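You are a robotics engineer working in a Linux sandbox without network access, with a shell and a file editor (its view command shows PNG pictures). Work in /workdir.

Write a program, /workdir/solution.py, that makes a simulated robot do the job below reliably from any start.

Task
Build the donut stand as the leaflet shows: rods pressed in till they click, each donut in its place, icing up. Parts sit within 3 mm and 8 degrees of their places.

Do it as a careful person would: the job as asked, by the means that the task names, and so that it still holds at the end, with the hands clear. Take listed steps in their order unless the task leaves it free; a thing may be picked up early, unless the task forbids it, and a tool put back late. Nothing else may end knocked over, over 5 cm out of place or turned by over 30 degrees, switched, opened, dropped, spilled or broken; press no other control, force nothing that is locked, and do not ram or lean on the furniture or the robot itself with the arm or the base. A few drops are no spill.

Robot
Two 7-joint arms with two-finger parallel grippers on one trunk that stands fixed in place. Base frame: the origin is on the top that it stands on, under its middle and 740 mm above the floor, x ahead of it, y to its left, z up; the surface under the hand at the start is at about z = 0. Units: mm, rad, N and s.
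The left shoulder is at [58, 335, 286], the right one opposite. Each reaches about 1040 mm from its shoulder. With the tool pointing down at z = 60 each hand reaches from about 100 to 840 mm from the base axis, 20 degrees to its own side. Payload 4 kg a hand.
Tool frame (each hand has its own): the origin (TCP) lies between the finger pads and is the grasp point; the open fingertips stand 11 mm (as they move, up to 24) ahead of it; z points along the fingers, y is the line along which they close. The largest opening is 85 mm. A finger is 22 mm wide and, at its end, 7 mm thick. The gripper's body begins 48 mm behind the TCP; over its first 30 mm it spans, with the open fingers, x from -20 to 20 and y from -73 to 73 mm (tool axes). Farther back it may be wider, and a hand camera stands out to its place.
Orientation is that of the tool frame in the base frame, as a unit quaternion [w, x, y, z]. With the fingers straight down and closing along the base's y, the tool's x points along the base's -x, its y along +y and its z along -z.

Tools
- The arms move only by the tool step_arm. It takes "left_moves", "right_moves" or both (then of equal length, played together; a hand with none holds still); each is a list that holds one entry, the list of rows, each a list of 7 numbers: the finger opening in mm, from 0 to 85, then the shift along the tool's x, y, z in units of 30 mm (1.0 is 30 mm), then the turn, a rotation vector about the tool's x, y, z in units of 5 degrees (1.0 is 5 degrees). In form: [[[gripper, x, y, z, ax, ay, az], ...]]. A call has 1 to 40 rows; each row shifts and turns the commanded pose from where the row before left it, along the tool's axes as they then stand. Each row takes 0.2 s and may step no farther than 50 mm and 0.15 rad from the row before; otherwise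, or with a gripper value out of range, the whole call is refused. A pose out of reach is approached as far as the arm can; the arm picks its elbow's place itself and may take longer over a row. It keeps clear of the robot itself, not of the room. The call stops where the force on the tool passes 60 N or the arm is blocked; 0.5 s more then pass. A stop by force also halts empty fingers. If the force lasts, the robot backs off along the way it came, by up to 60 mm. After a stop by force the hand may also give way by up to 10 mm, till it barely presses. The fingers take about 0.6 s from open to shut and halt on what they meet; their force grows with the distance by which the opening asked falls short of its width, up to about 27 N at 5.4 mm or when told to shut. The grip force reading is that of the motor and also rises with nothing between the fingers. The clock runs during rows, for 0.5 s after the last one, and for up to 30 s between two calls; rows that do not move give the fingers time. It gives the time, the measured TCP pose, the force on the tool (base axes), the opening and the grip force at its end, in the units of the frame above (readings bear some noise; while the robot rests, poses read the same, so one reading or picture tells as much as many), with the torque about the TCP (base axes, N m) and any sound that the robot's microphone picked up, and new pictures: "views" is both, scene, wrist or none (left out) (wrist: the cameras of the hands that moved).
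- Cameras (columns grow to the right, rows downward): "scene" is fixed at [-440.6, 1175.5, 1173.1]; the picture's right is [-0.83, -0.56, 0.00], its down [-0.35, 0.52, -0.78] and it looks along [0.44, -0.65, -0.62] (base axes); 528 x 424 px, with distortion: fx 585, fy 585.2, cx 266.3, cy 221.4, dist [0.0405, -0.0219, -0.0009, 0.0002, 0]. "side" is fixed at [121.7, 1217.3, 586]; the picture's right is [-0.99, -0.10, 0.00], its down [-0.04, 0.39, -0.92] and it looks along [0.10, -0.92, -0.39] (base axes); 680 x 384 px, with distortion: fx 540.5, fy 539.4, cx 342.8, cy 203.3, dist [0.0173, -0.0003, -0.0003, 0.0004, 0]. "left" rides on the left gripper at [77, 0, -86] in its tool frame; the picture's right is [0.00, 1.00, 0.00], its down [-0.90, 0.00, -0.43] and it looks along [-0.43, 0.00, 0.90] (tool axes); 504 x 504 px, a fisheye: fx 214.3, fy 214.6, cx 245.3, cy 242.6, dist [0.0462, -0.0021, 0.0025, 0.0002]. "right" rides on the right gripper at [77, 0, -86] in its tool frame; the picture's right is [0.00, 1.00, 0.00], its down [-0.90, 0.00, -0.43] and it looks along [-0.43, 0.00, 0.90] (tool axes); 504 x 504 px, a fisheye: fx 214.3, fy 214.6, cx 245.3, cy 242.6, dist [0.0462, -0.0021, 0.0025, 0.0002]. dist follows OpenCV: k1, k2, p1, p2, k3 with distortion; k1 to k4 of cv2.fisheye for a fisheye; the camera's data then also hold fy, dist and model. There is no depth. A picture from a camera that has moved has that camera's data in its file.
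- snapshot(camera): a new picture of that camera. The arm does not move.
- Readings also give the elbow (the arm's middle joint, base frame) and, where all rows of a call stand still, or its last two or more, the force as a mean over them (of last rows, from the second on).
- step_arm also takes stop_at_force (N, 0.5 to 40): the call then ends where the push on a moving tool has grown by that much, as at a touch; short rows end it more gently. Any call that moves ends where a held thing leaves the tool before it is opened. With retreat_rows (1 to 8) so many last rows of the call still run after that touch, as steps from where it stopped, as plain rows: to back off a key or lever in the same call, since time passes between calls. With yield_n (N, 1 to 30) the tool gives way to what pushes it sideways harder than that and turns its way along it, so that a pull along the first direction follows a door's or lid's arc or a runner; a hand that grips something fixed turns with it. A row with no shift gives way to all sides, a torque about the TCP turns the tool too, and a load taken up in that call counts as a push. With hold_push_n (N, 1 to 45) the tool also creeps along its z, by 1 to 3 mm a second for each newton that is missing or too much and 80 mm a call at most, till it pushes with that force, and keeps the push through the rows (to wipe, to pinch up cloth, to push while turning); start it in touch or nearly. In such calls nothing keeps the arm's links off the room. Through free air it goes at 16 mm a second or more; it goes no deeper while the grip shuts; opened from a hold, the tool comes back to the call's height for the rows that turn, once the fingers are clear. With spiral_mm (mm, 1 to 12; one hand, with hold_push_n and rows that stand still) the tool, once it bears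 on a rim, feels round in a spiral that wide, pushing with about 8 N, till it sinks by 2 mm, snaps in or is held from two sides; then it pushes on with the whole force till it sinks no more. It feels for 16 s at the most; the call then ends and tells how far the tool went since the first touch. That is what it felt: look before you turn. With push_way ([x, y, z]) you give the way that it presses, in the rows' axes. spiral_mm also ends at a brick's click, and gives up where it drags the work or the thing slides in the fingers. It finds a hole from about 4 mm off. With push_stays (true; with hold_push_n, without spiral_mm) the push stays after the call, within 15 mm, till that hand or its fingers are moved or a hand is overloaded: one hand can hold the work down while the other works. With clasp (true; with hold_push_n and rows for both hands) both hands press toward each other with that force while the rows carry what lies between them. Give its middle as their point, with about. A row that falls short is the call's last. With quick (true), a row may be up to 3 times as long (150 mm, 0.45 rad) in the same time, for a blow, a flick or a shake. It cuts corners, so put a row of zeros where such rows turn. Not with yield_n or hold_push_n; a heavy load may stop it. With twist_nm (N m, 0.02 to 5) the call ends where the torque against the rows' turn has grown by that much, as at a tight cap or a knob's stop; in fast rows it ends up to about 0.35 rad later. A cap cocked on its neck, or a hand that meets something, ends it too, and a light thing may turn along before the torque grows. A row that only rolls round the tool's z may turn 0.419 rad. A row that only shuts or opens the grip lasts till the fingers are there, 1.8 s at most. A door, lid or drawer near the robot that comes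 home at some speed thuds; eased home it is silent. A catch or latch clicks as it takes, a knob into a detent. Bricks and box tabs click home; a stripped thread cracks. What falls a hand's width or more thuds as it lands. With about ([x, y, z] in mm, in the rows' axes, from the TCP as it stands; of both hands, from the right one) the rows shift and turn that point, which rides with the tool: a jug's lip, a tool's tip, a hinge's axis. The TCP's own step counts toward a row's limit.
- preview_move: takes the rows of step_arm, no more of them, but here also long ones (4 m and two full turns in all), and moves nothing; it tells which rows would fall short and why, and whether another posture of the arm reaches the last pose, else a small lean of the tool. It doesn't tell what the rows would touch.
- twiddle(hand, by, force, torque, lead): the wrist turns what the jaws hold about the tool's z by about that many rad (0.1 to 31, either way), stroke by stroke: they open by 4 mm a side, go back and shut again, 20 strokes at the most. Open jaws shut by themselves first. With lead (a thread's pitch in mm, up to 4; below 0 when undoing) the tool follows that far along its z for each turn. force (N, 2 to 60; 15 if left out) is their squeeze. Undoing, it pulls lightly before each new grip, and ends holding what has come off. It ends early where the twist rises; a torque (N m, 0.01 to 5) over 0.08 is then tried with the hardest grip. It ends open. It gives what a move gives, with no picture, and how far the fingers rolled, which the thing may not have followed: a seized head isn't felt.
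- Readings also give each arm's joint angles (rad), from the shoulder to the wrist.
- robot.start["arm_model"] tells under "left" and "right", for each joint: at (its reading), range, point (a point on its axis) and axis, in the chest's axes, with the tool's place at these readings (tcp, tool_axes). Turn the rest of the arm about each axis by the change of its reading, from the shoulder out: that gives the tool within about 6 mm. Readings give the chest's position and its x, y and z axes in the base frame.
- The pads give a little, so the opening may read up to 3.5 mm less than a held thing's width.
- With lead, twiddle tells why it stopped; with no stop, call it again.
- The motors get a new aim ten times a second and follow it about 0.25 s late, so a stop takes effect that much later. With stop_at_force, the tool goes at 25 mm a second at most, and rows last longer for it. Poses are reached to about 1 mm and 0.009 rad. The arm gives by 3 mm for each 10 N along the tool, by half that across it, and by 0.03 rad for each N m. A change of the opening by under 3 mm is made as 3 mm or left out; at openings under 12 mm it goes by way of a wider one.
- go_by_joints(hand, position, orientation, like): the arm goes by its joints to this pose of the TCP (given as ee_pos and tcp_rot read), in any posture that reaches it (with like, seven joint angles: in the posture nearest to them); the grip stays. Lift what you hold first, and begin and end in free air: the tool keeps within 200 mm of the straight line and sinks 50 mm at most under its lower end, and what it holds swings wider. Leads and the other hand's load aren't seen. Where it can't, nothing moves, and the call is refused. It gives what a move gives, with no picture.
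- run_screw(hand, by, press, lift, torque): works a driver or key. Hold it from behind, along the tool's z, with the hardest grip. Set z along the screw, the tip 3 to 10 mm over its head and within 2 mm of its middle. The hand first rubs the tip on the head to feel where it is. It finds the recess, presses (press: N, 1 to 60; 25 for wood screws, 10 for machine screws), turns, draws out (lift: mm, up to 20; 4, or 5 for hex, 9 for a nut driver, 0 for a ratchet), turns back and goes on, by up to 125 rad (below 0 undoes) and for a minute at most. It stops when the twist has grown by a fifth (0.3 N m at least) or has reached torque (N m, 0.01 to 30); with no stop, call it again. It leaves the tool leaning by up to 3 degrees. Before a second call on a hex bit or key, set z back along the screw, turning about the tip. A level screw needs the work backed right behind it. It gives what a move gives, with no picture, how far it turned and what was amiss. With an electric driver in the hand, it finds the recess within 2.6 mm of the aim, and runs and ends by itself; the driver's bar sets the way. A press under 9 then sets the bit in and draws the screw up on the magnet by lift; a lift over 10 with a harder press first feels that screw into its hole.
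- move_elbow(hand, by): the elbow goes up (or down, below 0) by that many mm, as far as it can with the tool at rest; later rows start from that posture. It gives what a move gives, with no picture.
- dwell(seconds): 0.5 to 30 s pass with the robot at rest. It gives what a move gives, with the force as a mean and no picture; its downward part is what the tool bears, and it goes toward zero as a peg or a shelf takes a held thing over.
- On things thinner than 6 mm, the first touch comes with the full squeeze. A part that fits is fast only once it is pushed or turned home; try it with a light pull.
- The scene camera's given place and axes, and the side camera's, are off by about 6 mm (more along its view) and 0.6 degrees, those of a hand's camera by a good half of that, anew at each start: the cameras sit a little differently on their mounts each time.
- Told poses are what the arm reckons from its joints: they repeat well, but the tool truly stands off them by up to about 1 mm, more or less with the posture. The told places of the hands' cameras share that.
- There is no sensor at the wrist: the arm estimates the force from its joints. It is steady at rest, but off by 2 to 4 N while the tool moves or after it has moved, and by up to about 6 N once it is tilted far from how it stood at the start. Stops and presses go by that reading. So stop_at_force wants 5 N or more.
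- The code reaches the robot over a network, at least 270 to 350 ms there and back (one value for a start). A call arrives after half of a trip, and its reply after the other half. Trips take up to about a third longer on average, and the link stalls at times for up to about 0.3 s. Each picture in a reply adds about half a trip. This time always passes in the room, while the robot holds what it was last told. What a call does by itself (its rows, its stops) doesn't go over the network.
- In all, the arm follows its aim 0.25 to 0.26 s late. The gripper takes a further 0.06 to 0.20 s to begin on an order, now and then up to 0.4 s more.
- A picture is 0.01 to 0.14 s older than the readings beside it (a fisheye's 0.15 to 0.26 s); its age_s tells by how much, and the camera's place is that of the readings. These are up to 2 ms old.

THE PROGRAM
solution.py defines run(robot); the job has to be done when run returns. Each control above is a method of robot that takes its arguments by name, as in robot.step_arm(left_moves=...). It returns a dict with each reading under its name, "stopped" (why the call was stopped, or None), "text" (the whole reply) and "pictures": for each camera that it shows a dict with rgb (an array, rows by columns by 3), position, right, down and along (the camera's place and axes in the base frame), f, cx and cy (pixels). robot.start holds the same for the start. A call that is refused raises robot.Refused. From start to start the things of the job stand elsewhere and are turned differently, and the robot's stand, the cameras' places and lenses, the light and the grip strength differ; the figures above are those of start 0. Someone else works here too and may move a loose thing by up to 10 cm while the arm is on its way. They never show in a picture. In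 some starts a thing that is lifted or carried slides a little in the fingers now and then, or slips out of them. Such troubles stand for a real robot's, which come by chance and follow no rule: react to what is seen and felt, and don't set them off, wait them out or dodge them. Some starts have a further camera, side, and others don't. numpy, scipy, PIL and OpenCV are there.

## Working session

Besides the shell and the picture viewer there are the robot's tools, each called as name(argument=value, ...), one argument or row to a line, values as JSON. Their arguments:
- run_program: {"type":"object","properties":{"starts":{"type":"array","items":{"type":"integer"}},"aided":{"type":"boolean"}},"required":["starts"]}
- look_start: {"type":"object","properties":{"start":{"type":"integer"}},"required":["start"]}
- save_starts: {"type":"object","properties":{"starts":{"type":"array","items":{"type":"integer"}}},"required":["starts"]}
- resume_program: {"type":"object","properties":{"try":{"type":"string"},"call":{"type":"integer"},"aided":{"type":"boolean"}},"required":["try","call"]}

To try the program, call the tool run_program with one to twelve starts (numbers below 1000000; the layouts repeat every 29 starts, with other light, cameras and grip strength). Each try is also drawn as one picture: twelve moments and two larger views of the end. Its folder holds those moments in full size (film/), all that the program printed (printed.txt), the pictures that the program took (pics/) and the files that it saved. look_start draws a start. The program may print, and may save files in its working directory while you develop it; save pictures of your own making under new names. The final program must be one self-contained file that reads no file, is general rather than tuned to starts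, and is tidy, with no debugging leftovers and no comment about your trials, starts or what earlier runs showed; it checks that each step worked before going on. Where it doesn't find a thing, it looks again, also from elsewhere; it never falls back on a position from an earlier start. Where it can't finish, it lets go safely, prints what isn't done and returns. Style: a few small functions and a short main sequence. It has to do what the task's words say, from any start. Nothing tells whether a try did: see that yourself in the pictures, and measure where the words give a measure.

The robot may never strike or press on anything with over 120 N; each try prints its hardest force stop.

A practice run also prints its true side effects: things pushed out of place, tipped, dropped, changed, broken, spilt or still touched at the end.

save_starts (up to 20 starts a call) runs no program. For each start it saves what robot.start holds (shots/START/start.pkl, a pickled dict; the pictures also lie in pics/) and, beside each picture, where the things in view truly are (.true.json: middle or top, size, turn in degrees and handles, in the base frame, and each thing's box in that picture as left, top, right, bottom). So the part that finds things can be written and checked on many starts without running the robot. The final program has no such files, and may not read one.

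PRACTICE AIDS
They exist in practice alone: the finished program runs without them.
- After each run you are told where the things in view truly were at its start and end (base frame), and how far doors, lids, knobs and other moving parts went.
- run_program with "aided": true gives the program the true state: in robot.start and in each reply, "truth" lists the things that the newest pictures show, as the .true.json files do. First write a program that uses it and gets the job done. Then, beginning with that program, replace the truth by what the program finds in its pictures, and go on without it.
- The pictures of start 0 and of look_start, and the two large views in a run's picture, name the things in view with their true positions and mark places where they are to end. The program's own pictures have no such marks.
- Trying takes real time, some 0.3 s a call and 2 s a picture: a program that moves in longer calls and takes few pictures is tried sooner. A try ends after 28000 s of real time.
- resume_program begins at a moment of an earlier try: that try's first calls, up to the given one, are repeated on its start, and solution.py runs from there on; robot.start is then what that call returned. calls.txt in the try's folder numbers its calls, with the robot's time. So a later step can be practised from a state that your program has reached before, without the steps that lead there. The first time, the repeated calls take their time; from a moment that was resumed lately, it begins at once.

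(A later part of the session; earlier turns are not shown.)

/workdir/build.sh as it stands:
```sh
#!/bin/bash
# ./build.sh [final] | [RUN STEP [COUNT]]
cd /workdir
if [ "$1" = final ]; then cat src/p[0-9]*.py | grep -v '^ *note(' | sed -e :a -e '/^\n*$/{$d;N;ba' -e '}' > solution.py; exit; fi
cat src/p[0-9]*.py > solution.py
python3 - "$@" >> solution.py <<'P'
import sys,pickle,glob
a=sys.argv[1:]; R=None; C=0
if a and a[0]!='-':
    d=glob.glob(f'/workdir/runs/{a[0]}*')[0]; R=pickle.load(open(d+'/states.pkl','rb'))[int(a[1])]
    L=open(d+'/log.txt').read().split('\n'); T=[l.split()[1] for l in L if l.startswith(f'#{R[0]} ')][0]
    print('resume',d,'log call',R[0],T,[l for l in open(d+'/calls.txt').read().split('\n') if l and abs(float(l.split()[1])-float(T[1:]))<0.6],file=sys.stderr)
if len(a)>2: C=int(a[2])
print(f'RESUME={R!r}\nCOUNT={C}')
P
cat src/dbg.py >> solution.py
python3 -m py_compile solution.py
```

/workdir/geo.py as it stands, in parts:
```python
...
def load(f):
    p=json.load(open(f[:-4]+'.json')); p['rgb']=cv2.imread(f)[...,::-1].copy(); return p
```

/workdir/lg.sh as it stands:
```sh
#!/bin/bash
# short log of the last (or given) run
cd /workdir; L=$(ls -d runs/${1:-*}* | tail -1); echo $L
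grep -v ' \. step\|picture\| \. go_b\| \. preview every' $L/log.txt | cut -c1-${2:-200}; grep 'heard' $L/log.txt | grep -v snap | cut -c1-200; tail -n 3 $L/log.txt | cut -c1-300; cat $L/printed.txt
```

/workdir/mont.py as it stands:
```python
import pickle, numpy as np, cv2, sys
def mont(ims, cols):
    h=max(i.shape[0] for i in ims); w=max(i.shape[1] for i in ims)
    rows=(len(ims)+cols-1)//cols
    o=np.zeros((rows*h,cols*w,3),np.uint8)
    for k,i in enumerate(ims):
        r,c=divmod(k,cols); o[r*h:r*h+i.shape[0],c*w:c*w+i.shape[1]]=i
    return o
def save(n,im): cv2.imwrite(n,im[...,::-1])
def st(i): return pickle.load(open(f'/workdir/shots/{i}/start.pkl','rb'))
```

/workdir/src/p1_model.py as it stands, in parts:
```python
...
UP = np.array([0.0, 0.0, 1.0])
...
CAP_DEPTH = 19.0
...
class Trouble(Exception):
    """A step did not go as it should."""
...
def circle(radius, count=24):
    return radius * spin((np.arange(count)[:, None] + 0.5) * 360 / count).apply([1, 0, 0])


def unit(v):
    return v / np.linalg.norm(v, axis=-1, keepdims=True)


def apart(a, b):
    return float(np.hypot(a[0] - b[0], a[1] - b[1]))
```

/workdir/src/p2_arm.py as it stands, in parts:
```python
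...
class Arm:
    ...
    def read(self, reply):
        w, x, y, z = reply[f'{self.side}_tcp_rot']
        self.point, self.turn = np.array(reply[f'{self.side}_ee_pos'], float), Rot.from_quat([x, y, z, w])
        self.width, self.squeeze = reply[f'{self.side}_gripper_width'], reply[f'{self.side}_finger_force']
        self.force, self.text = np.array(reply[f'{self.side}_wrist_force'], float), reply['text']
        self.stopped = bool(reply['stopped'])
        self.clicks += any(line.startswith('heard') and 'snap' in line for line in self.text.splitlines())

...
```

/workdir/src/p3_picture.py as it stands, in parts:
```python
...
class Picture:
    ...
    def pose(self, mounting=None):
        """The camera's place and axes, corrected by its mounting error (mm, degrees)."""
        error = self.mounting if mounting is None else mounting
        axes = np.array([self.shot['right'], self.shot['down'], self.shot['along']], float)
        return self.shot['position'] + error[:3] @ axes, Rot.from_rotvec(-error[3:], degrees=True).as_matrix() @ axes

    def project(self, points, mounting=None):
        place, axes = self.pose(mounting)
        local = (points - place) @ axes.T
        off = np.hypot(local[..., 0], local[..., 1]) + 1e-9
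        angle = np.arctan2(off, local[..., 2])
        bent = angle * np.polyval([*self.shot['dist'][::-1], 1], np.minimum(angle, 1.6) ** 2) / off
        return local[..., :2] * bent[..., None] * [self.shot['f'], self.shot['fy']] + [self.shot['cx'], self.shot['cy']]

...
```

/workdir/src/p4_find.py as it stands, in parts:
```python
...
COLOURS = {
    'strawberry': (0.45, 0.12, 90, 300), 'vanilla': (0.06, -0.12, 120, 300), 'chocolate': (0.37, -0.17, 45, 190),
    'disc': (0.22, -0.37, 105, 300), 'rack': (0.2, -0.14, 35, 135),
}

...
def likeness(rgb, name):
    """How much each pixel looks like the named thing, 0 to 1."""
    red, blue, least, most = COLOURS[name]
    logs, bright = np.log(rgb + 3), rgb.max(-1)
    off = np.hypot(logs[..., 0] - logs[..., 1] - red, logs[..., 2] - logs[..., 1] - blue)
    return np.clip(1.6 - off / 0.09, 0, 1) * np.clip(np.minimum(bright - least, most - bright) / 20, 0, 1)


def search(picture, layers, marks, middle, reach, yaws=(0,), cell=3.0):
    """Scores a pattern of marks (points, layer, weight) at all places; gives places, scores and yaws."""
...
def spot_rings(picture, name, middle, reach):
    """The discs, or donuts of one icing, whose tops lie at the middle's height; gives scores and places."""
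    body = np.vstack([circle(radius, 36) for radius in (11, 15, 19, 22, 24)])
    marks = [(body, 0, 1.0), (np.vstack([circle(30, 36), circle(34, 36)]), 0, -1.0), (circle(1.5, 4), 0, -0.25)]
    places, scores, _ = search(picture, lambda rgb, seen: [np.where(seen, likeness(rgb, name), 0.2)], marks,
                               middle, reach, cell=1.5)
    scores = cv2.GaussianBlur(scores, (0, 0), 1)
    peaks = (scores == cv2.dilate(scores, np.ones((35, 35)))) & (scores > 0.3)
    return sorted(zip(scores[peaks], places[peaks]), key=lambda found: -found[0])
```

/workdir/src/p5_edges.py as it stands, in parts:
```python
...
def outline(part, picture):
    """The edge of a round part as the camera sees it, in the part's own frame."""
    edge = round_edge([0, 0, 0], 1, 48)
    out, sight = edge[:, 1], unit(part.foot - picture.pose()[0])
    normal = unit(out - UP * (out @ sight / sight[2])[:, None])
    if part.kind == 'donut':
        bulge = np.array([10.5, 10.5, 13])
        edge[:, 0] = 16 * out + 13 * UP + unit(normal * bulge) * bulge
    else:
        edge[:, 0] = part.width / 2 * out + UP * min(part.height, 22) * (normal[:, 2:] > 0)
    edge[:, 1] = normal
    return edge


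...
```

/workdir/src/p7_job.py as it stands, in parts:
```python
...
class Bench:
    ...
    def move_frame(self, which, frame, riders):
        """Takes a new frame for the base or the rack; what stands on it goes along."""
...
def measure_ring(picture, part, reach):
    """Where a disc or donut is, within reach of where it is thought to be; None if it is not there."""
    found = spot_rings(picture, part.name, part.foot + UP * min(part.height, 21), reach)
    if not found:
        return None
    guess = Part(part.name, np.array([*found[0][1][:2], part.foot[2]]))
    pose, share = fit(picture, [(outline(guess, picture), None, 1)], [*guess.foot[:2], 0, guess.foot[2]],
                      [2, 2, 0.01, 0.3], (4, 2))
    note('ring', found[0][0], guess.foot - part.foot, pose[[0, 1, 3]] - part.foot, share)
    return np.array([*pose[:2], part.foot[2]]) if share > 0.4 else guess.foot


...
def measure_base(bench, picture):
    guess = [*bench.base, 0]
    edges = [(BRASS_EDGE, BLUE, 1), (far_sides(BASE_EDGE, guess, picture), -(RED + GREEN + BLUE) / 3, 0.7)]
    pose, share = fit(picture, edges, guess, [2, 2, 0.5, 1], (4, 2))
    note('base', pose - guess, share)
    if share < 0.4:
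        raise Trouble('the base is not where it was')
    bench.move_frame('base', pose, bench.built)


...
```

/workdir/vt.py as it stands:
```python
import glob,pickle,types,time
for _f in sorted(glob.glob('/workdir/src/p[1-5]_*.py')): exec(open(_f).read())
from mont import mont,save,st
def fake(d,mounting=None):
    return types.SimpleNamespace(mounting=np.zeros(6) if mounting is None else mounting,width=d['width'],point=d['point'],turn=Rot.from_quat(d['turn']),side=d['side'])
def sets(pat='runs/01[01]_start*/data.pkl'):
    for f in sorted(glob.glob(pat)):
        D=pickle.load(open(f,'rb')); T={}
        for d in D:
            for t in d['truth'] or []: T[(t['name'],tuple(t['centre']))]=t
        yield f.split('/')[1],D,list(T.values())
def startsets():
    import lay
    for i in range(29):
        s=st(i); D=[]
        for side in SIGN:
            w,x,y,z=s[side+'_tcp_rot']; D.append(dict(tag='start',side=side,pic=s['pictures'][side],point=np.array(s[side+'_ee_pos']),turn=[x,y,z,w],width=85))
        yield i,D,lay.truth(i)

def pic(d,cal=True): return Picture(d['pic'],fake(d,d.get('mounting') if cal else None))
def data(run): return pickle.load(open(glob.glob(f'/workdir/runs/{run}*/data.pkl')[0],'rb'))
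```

View /workdir/v/a.png

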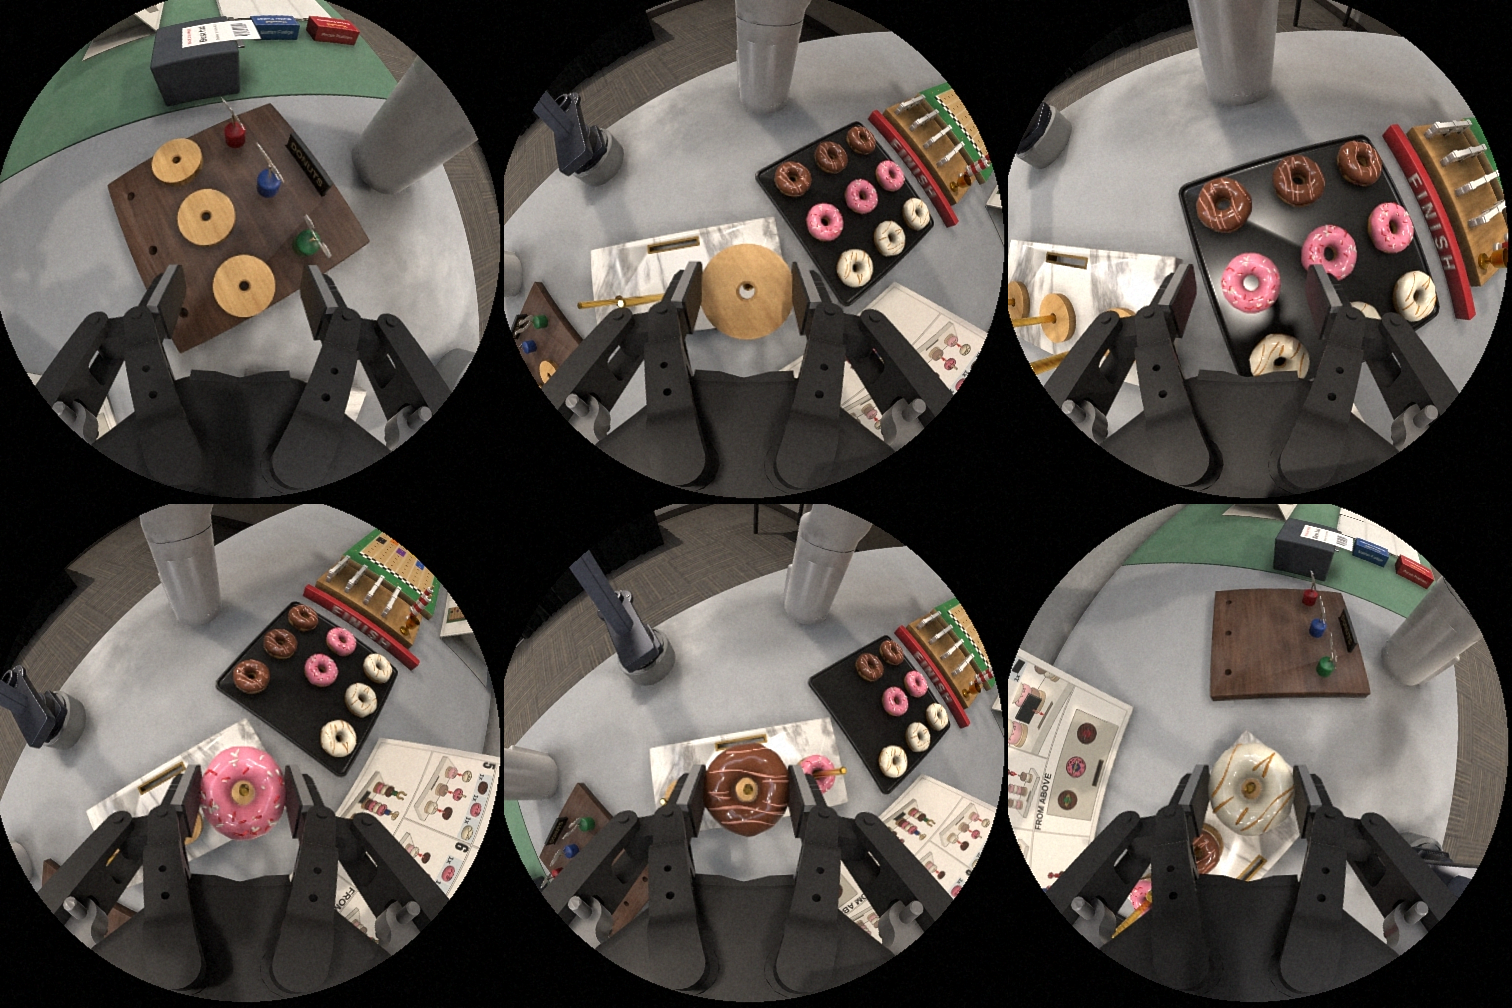

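```bash
cd /workdir && python3 - <<'E'
s=open('src/p5_edges.py').read()
s=s.replace("""    out, sight = edge[:, 1], unit(part.foot - picture.pose()[0])
    normal = unit(out - UP * (out @ sight / sight[2])[:, None])
""","""    out = edge[:, 1]
    sight = part.foot + part.width / 2 * out + min(part.height, 22) / 2 * UP - picture.pose()[0]
    normal = unit(out - UP * (out * sight).sum(1, keepdims=True) / sight[:, 2:])
""")
open('src/p5_edges.py','w').write(s)
s=open('src/p7_job.py').read()
s=s.replace("""    if share < 0.4:
        raise Trouble('the base is not where it was')
    bench.move_frame('base', pose, bench.built)
""","""    if share > 0.4:
        bench.move_frame('base', pose, bench.built)
""")
s=s.replace("""    found = spot_rings(picture, part.name, part.foot + UP * min(part.height, 21), reach)
    if not found:
        return None
""","""    found = spot_rings(picture, part.name, part.foot + UP * min(part.height, 21), reach) or [(0, part.foot)]
""")
open('src/p7_job.py','w').write(s)
E
./build.sh 018 8
```

```text
resume /workdir/runs/018_start0 log call 266 t597 ['262 596.8 s step_arm']
```

resume_program(
  try="018_start0",
  call=262,
  aided=true,
)

```text
start 0: the program ran to its end; ended at 1110 s after 277 calls; force stops 0; side effects: none; picture: runs/019_start0/film.png
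truly, at the start (base frame, mm): marble base middle [279.0, 38.0, 12.0], turned -113.0 degrees; oak disc middle [269.0, -210.0, 26.0], turned -70.0 degrees; strawberry ring donut middle [320.0, 414.0, 18.0], turned -129.0 degrees; vanilla ring donut middle [399.0, 414.0, 18.0], turned -82.0 degrees; chocolate ring donut middle [241.0, 414.0, 18.0], turned -35.0 degrees; horseshoe finial middle [205.0, -238.0, 52.0], turned -70.0 degrees; oak disc middle [294.0, -281.0, 26.0], turned -70.0 degrees; chocolate ring donut middle [241.0, 335.0, 18.0], turned 153.0 degrees; strawberry ring donut middle [320.0, 335.0, 18.0], turned -160.0 degrees; vanilla ring donut middle [399.0, 335.0, 18.0], turned -113.0 degrees; strawberry ring donut middle [320.0, 256.0, 18.0], turned -66.0 degrees; trophy finial middle [228.0, -304.0, 51.0], turned -70.0 degrees; oak disc middle [319.0, -351.0, 26.0], turned -70.0 degrees; vanilla ring donut middle [399.0, 256.0, 18.0], turned 122.0 degrees; chocolate ring donut middle [241.0, 256.0, 18.0], turned 169.0 degrees; rose finial middle [252.0, -370.0, 51.0], turned -70.0 degrees
truly, at the end (base frame, mm): marble base middle [279.0, 38.0, 12.0], turned -113.0 degrees; oak disc middle [331.0, 119.0, 30.0], turned -178.0 degrees; strawberry ring donut middle [292.0, 31.0, 126.0], turned -125.0 degrees; vanilla ring donut middle [295.0, 31.0, 100.0], turned -117.0 degrees; chocolate ring donut middle [333.0, 119.0, 100.0], turned 172.0 degrees; horseshoe finial middle [331.0, 119.0, 153.0], turned -113.0 degrees; oak disc middle [256.0, -55.0, 30.0], turned -145.0 degrees; chocolate ring donut middle [255.0, -54.0, 74.0], turned -160.0 degrees; strawberry ring donut middle [293.0, 30.0, 74.0], turned 52.0 degrees; vanilla ring donut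 middle [331.0, 117.0, 74.0], turned -144.0 degrees; strawberry ring donut middle [331.0, 119.0, 48.0], turned -97.0 degrees; trophy finial middle [294.0, 32.0, 178.0], turned -113.0 degrees; oak disc middle [293.0, 31.0, 29.0], turned -69.0 degrees; vanilla ring donut middle [256.0, -56.0, 48.0], turned 48.0 degrees; chocolate ring donut middle [293.0, 32.0, 48.0], turned -142.0 degrees; rose finial middle [256.0, -56.0, 126.0], turned -109.0 degrees
```

```bash
cd /workdir; ./lg.sh "" 150 | grep -v REFUSED
```

```text
runs/019_start0
#266 t0 STEP 8 vanilla right
#266 t0 take vanilla right -36 54 180 0.90
#271 t612 ring 0.75 [-3.00 -1.50 0.00] [-2.72 -1.22 4.14] 0.85
#275 t619 grip 47.60 3.10 [-1.03 0.82 0.56]
#278 t624 set right 220 0.99
#282 t630 ring 0 [0.00 0.00 0.00] [-1.00 -0.80 0.13] 0.31
#282 t630 base [0.19 -0.19 -0.05 -0.13] 0.09
#285 t638 threaded [0.19 0.02 -71.00] 71.50 [0.70 -1.00 -0.40]
#290 t644 STEP 9 vanilla left
#290 t644 take vanilla right -36 54 180 0.82
#295 t653 ring 0.53 [0.00 -1.50 0.00] [-1.50 0.52 2.82] 0.83
#299 t660 grip 47.60 1.90 [0.04 -0.22 0.36]
#302 t665 set left 260 0.72
#306 t670 ring 0.30 [0.00 0.00 0.00] [0.16 -0.42 1.93] 0.45
#306 t670 base [0.82 -0.14 -0.16 0.11] 0.98
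#309 t677 threaded [-0.80 -0.89 -71.29] 71.50 [1.60 -0.30 2.20]
#314 t683 STEP 10 strawberry middle
#314 t683 take strawberry right -36 54 320 0.65
#319 t701 ring 0.39 [-1.50 -3.00 0.00] [-1.87 -1.22 3.98] 0.94
#323 t708 grip 47.60 2.60 [0.13 -1.07 0.46]
#326 t712 set middle 280 0.74
#332 t722 ring 0 [0.00 0.00 0.00] [-1.01 -0.08 0.08] 0.35
#332 t722 base [-0.06 -0.28 -0.02 -0.30] 0.95
#335 t731 threaded [0.03 -1.09 -96.78] 97.50 [0.90 -0.20 1.20]
#340 t737 STEP 11 chocolate right
#340 t737 take chocolate right -36 54 280 0.47
#345 t752 ring 0.36 [-1.50 -3.00 0.00] [-1.37 -3.10 3.63] 0.69
#349 t759 grip 47.60 2.70 [-0.22 -0.43 0.36]
#352 t763 set right 80 0.75
#356 t771 ring 0 [0.00 0.00 0.00] [-0.41 0.66 -0.09] 0.53
#356 t771 base [-0.20 0.35 0.18 0.17] 1.00
#359 t778 threaded [0.18 0.90 -45.78] 45.50 [-0.30 0.20 2.60]
#364 t784 STEP 12 chocolate left
#364 t784 take chocolate right -28 54 300 0.82
#369 t793 ring 0.35 [-1.50 -3.00 0.00] [-1.76 -3.08 5.65] 0.79
#373 t800 grip 48.00 2.50 [0.56 -0.25 0.07]
#376 t805 set left 260 0.72
#380 t817 ring 0 [0.00 0.00 0.00] [-1.77 0.12 -2.15] 0.56
#380 t817 base [0.99 0.17 -0.13 0.24] 0.98
#383 t824 threaded [0.22 0.34 -46.19] 45.50 [0.20 -0.60 1.90]
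#388 t830 STEP 13 vanilla middle
#388 t830 take vanilla right -36 54 200 0.66
#393 t839 ring 0.79 [-1.50 0.00 0.00] [-1.70 0.12 3.83] 0.96
#397 t846 grip 48.40 2.00 [0.53 -0.56 -0.04]
#400 t851 set middle 280 0.72
#404 t857 ring 0 [0.00 0.00 0.00] [0.06 0.53 -1.22] 0.41
#404 t857 base [-0.34 -0.01 -0.06 -0.25] 0.76
#407 t864 threaded [0.45 -0.52 -71.68] 71.50 [1.20 0.20 0.70]
#412 t870 STEP 14 strawberry middle
#412 t870 take strawberry right -36 54 300 0.37
#419 t880 ring 0.41 [-3.00 -1.50 0.00] [-2.30 -1.80 3.66] 0.90
#423 t888 grip 50.00 0.40 [0.13 -0.44 -0.54]
#426 t893 set middle 60 0.72
#430 t901 ring 0 [0.00 0.00 0.00] [-0.26 0.85 0.24] 0.66
#430 t901 base [-0.89 0.01 0.12 -0.02] 0.99
#433 t907 threaded [0.42 -0.38 -45.50] 45.50 [-1.30 0.20 1.50]
#438 t914 STEP 15 rose right
#438 t914 take rose left -12 23 180 0.62
#444 t932 rack [2.42 0.62 -0.73 0.37] 1.00
#449 t940 grip 22.80 27.30 [-0.16 0.29 -0.01]
#452 t945 set right 180 1.01
#456 t953 base [1.91 -0.46 -0.30 -0.79] 0.65
#459 t958 rim [0.16 -0.04 -2.10] [-0.30 -0.50 1.60]
#461 t965 threaded [0.82 1.39 -14.39] 22.00 [-1.10 -1.50 2.10]
#466 t971 STEP 16 horseshoe left
#466 t971 take horseshoe left 0 23 180 0.53
#471 t980 rack [-1.33 -0.82 0.15 -0.02] 1.00
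#476 t988 grip 22.80 26.50 [-0.53 -0.65 -0.14]
#479 t993 set left 180 0.99
#483 t1000 base [-0.56 1.59 -0.29 -0.32] 0.99
#486 t1006 threaded [0.10 0.10 -13.50] 22.00 [0.40 -0.70 2.40]
#491 t1012 STEP 17 trophy middle
#491 t1012 take trophy left 0 23 180 0.57
#496 t1021 rack [0.50 -0.38 0.03 0.05] 1.00
#501 t1029 grip 22.80 26.50 [-0.64 0.51 0.26]
#504 t1033 set middle 180 0.98
#508 t1040 base [0.89 -0.30 0.04 -0.26] 0.99
#511 t1046 threaded [-0.08 -0.21 -13.30] 22.00 [0.30 1.40 2.90]
#516 t1051 STEP 18 sign slot
#516 t1051 take sign right 30 72 270 0.47
#522 t1067 rack [-1.31 -0.16 0.61 -0.35] 1.00
#527 t1075 grip 70.00 26.80 [-0.05 -0.30 0.78]
#530 t1080 set slot 90 0.44
#534 t1090 base [-0.68 -1.31 0.54 -0.58] 0.99
#537 t1095 threaded [0.39 -0.45 -15.89] 21.00 [-0.60 1.20 0.80]
#541 t1101 picture 32
#542 t1103  . step r 229.1 61.0 310.2 F -1.1 -1.0 -1.3 w 84.80 0.10  
#543 t1110  . go_b r 199.8 -650.3 349.4 F 2.6 -0.6 0.7 w 84.80 0.10 -1.1 0.1 0.1 1.6 -0.0 1.4 0.1 
```

```bash
cd /workdir
cp -r src src_v1; python3 - <<'E'
exec(open('/workdir/vt.py').read())
D=data('019'); print(len(D))
save('v/a.png',mont([D[k]['pic']['rgb'] for k in (21,22,25,30,31,32)],3))
E
```

```text
33
```

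View /workdir/runs/019_start0/film.png

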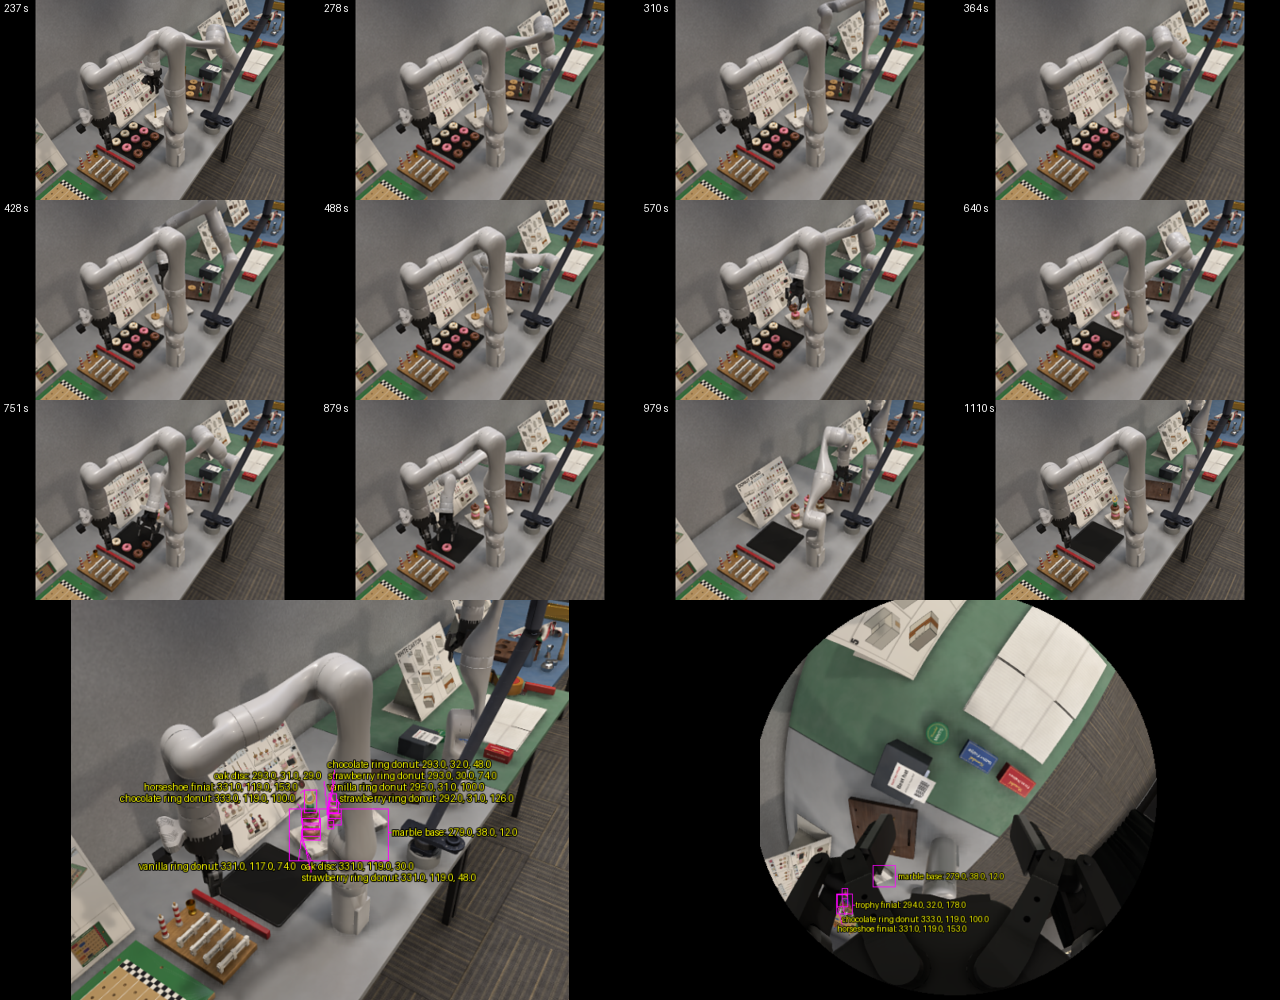

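View /workdir/v/a.png

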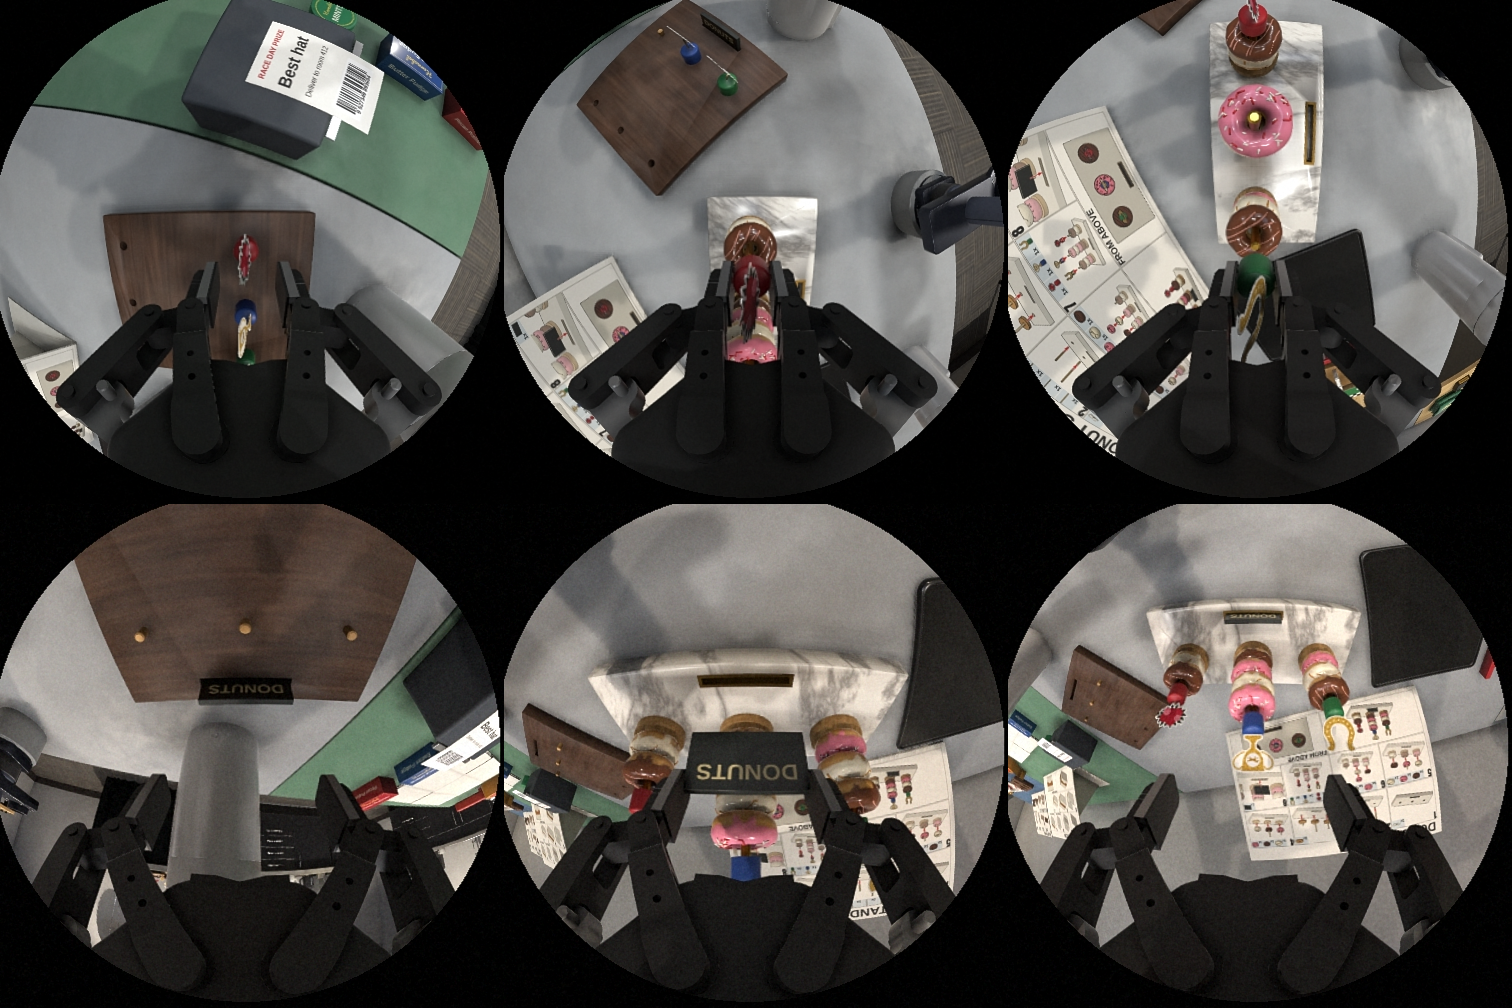

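```bash
cd /workdir && sed -n '/^#453/,/^#465/p;/^#535/,/^#540/p' runs/019_start0/log.txt | cut -c1-260; python3 - <<'E'
exec(open('/workdir/vt.py').read())
D=data('019')
for t in D[-1]['truth']: print(t['name'],t['centre'],t['size'],t['yaw'],t['tilt'],t['foot_top_z'])
E
```

```text
#453 t950  . go_b l 254.7 -53.8 248.9 F -0.7 -1.9 1.4 w 22.80 26.50 1.7 0.4 1.0 1.8 -0.6 1.1 1.5 
#454 t952  . step l 254.8 -52.8 204.4 F 0.7 -1.2 3.2 w 22.80 26.50  
#455 t953  . step l 255.1 -53.5 172.1 F -2.3 -0.4 1.1 w 22.80 26.40  
#456 t953 picture 22
#456 t953 base [1.91 -0.46 -0.30 -0.79] 0.65
#457 t954  . step l 255.2 -53.2 172.2 F -2.4 -0.8 1.0 w 22.80 26.60  
#458 t955  . step l 256.3 -53.8 161.2 F -1.6 -0.4 1.3 w 22.80 26.80  
#459 t958  . step l 256.7 -53.8 135.2 F -0.3 -0.5 1.6 w 22.80 27.00  stopped in row 4 (left hand): the force on the tool changed by as much as was asked; the commanded pose now lies on the row's line, as far along as the tool got
#459 t958 rim [0.16 -0.04 -2.10] [-0.30 -0.50 1.60]
#460 t964  . step l 257.4 -52.0 123.1 F -2.1 -0.5 2.3 w 22.80 26.90  the left tool went since the first touch: [0.6, 1.3, -6.5] | stopped in row 3 (left hand): it sank and bears again, or is held from two sides; the commanded pose is now the measured one
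#461 t965  . step l 257.4 -52.2 122.9 F -1.1 -1.5 2.1 w 22.80 26.90  stopped in row 1 (left hand): the force on the tool changed by as much as was asked; the commanded pose now lies on the row's line, as far along as the tool got
#461 t965 threaded [0.82 1.39 -14.39] 22.00 [-1.10 -1.50 2.10]
#462 t966  . step l 257.4 -52.2 122.9 F -1.0 -1.6 1.9 w 36.80 0.10  
#463 t968  . step l 257.5 -51.5 137.6 F 0.7 -1.3 -2.1 w 36.80 0.00  
#464 t969  . step l 257.7 -51.5 204.4 F -0.4 -1.5 -0.4 w 36.80 0.10  
#465 t969 picture 23
#535 t1091  . step r 228.8 61.8 124.8 F -0.8 -0.9 -1.4 w 70.00 26.80  
#536 t1092  . step r 227.8 59.9 93.8 F -0.4 0.2 0.3 w 70.00 27.20  
#537 t1095  . step r 228.5 59.3 53.8 F -0.6 1.2 0.8 w 70.00 26.70  stopped in row 5 (right hand): the force on the tool changed by as much as was asked; the commanded pose now lies on the row's line, as far along as the tool got
#537 t1095 threaded [0.39 -0.45 -15.89] 21.00 [-0.60 1.20 0.80]
#538 t1097  . step r 228.6 59.4 53.7 F -0.2 1.5 -0.2 w 84.80 0.00  
#539 t1099  . step r 228.2 59.7 68.3 F 1.1 0.9 -0.8 w 84.80 0.00  
#540 t1101  . step r 228.3 59.5 265.3 F -0.3 0.3 -1.5 w 84.80 0.00  
marble base [279.0, 38.0, 12.0] [290.0, 135.0, 24.0] -113.0 0 [0.0, 24.0]
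oak disc [331.0, 119.0, 30.0] [56.0, 53.0, 11.0] -178.0 0 [24.0, 35.0]
strawberry ring donut [292.0, 31.0, 126.0] [54.0, 51.0, 26.0] -125.0 0 [113.0, 139.0]
vanilla ring donut [295.0, 31.0, 100.0] [54.0, 51.0, 26.0] -117.0 0 [87.0, 113.0]
chocolate ring donut [333.0, 119.0, 100.0] [54.0, 51.0, 26.0] 172.0 0 [87.0, 113.0]
horseshoe finial [331.0, 119.0, 153.0] [39.0, 23.0, 64.0] -113.0 0 [121.0, 186.0]
oak disc [256.0, -55.0, 30.0] [56.0, 53.0, 11.0] -145.0 0 [24.0, 35.0]
chocolate ring donut [255.0, -54.0, 74.0] [54.0, 51.0, 26.0] -160.0 0 [61.0, 87.0]
strawberry ring donut [293.0, 30.0, 74.0] [54.0, 51.0, 26.0] 52.0 0 [61.0, 87.0]
vanilla ring donut [331.0, 117.0, 74.0] [54.0, 51.0, 26.0] -144.0 0 [61.0, 87.0]
strawberry ring donut [331.0, 119.0, 48.0] [54.0, 51.0, 26.0] -97.0 0 [35.0, 61.0]
trophy finial [294.0, 32.0, 178.0] [42.0, 23.0, 62.0] -113.0 0 [147.0, 209.0]
oak disc [293.0, 31.0, 29.0] [56.0, 53.0, 11.0] -69.0 0 [24.0, 35.0]
vanilla ring donut [256.0, -56.0, 48.0] [54.0, 51.0, 26.0] 48.0 0 [35.0, 61.0]
chocolate ring donut [293.0, 32.0, 48.0] [54.0, 51.0, 26.0] -142.0 0 [35.0, 61.0]
rose finial [256.0, -56.0, 126.0] [42.0, 23.0, 61.0] -109.0 0 [95.0, 156.0]
```

```bash
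cd /workdir && cat > t5.py <<'E'
exec(open('/workdir/vt.py').read())
import sys,collections
def rings(d):
    for t in d['truth'] or []:
        n=t['name'].split()
        if n[-1] in('donut','disc') : yield ('disc' if n[-1]=='disc' else n[0]), np.array(t['centre']), t
def alld(pats):
    for pat in pats:
        for f in sorted(glob.glob(f'/workdir/runs/{pat}*/data.pkl')):
            for k,d in enumerate(pickle.load(open(f,'rb'))): yield f.split('/')[3],k,d
if __name__=='__main__':
  out=collections.defaultdict(list)
  for run,k,d in alld(sys.argv[1:]):
    p=pic(d); cam=p.pose()[0]
    for name,c,t in rings(d):
        top=c+UP*(5.5 if name=='disc' else 11)
        held=np.linalg.norm(c-d['point'])<35
        if (c[2]>29 and not held) or apart(c,cam)>0.8*(cam[2]-c[2]) and not held: continue
        pts=top+np.vstack([circle(r,36) for r in (13,16,19,21)])
        rgb,seen=p.read(p.project(pts)[None])
        if seen.mean()<0.9: continue
        l=np.log(rgb[0]+3); out[name,'held' if held else 'near' if cam[2]<260 else 'far'].append((np.median(l[:,0]-l[:,1]),np.median(l[:,2]-l[:,1]),np.median(rgb[0].max(1))))
  for k in sorted(out): print(k,len(out[k]),np.percentile(out[k],[0,50,100],axis=0).T.round(2).tolist())
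E
python3 t5.py 010 011 012 018 019
```

```text
('chocolate', 'far') 53 [[0.32, 0.38, 0.42], [-0.22, -0.18, -0.13], [84.74, 123.26, 143.93]]
('chocolate', 'held') 3 [[0.43, 0.45, 0.46], [-0.28, -0.26, -0.23], [73.69, 102.0, 109.77]]
('chocolate', 'near') 12 [[0.4, 0.42, 0.44], [-0.24, -0.21, -0.19], [95.76, 115.69, 143.87]]
('disc', 'far') 44 [[0.21, 0.23, 0.59], [-0.44, -0.36, 0.14], [74.93, 179.0, 222.4]]
('disc', 'held') 3 [[0.21, 0.23, 0.24], [-0.4, -0.38, -0.36], [176.19, 177.83, 180.51]]
('disc', 'near') 11 [[0.23, 0.24, 0.25], [-0.42, -0.4, -0.38], [181.47, 198.23, 223.88]]
('strawberry', 'far') 53 [[0.35, 0.48, 0.52], [0.09, 0.12, 0.15], [159.53, 219.04, 241.62]]
('strawberry', 'held') 3 [[0.53, 0.54, 0.55], [0.14, 0.14, 0.17], [182.15, 199.64, 214.35]]
('strawberry', 'near') 8 [[0.48, 0.52, 0.54], [0.13, 0.14, 0.15], [189.99, 226.12, 238.35]]
('vanilla', 'far') 50 [[0.0, 0.06, 0.1], [-0.15, -0.12, -0.06], [157.96, 226.92, 242.84]]
('vanilla', 'held') 4 [[0.03, 0.04, 0.04], [-0.09, -0.09, -0.08], [160.63, 178.56, 191.96]]
('vanilla', 'near') 5 [[0.05, 0.05, 0.07], [-0.14, -0.13, -0.11], [170.35, 204.53, 234.89]]
```

```bash
cd /workdir && python3 - <<'E'
s=open('src/p4_find.py').read()
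s=s.replace("""    'strawberry': (0.45, 0.12, 90, 300), 'vanilla': (0.06, -0.12, 120, 300), 'chocolate': (0.37, -0.17, 45, 190),
    'disc': (0.22, -0.37, 105, 300), 'rack': (0.2, -0.14, 35, 135),
""","""    'strawberry': (0.5, 0.13, 90, 300), 'vanilla': (0.06, -0.12, 110, 300), 'chocolate': (0.41, -0.21, 40, 190),
    'disc': (0.23, -0.38, 105, 300), 'rack': (0.2, -0.14, 35, 135),
""")
s=s.replace("""    return np.clip(1.6 - off / 0.09, 0, 1) * np.clip(""","""    off /= 0.055 + 0.13 * np.hypot(red, blue)
    return np.clip(1.6 - off, 0, 1) * np.clip(""")
s=s.replace("""    places, scores, _ = search(picture, lambda rgb, seen: [np.where(seen, likeness(rgb, name), 0.2)], marks,
                               middle, reach, cell=1.5)
""","""    places, scores, _ = search(picture, lambda rgb, seen: [np.where(seen, likeness(cv2.medianBlur(rgb, 5), name), 0.2)],
                               marks, middle, reach, cell=1.5)
""")
open('src/p4_find.py','w').write(s)
E
cat > t6.py <<'E'
exec(open('/workdir/t5.py').read().split("if __name__")[0])
out=collections.defaultdict(list); bad=[]
for run,k,d in alld(sys.argv[1:]):
    p=pic(d); cam=p.pose()[0]; T=list(rings(d))
    for name in ('disc','chocolate','strawberry','vanilla'):
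        z=31 if name=='disc' else 26
        found=spot_rings(p,name,np.array([*cam[:2],z]),int(cam[2]-z))
        for n,c,t in T:
            if n!=name or c[2]>29 or np.linalg.norm(c-d['point'])<35 or apart(c,cam)>0.8*(cam[2]-z) or c[0]>460: continue
            if p.read(p.project(c+circle(27))[None])[1].mean()<0.9: continue
            s=max([f[0] for f in found if apart(f[1],c)<14],default=0); out[name,'true'].append(s)
            if s<0.5: bad.append(('miss',run,k,name,c.tolist(),round(float(s),2)))
        for s,pl in found:
            if all(apart(pl,c)>14 for n,c,t in T if n==name) and not any(c[2]>29 and apart(pl,c)<110 for n,c,t in T):
                out[name,'false'].append(s)
                if s>0.5: bad.append(('false',run,k,name,pl.round().tolist(),round(float(s),2)))
for k in sorted(out): print(k,len(out[k]),np.percentile(out[k],[0,10,50,90,100]).round(2))
for b in bad[:25]: print(b)
E
time python3 t6.py 010 011 012 018 019
```

```text
('chocolate', 'false') 2 [0.35 0.37 0.44 0.51 0.53]
('chocolate', 'true') 60 [0.6  0.67 0.73 0.76 0.79]
('disc', 'false') 22 [0.3  0.3  0.31 0.36 0.39]
('disc', 'true') 53 [0.   0.   0.82 0.88 0.91]
('strawberry', 'false') 2 [0.35 0.37 0.43 0.49 0.5 ]
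('strawberry', 'true') 58 [0.56 0.7  0.82 0.86 0.89]
('vanilla', 'false') 3 [0.41 0.43 0.5  0.51 0.51]
('vanilla', 'true') 51 [0.   0.75 0.9  0.94 0.95]
('false', '011_start33', 8, 'vanilla', [337.0, 204.0, 26.0], 0.5)
('false', '011_start34', 8, 'chocolate', [164.0, -122.0, 26.0], 0.53)
('false', '011_start34', 8, 'strawberry', [240.0, -128.0, 26.0], 0.5)
('miss', '011_start34', 8, 'vanilla', [315.0, -76.0, 18.0], 0.0)
('false', '011_start34', 8, 'vanilla', [318.0, -62.0, 26.0], 0.51)
('miss', '019_start0', 20, 'disc', [293.0, 31.0, 29.0], 0.0)
('miss', '019_start0', 23, 'disc', [293.0, 31.0, 29.0], 0.0)
('miss', '019_start0', 25, 'disc', [293.0, 31.0, 29.0], 0.0)
('miss', '019_start0', 26, 'disc', [293.0, 31.0, 29.0], 0.0)
('miss', '019_start0', 28, 'disc', [293.0, 31.0, 29.0], 0.0)
('miss', '019_start0', 29, 'disc', [293.0, 31.0, 29.0], 0.0)
('miss', '019_start0', 32, 'disc', [293.0, 31.0, 29.0], 0.0)
real	0m34.156s
user	0m31.973s
sys	0m2.340s
```

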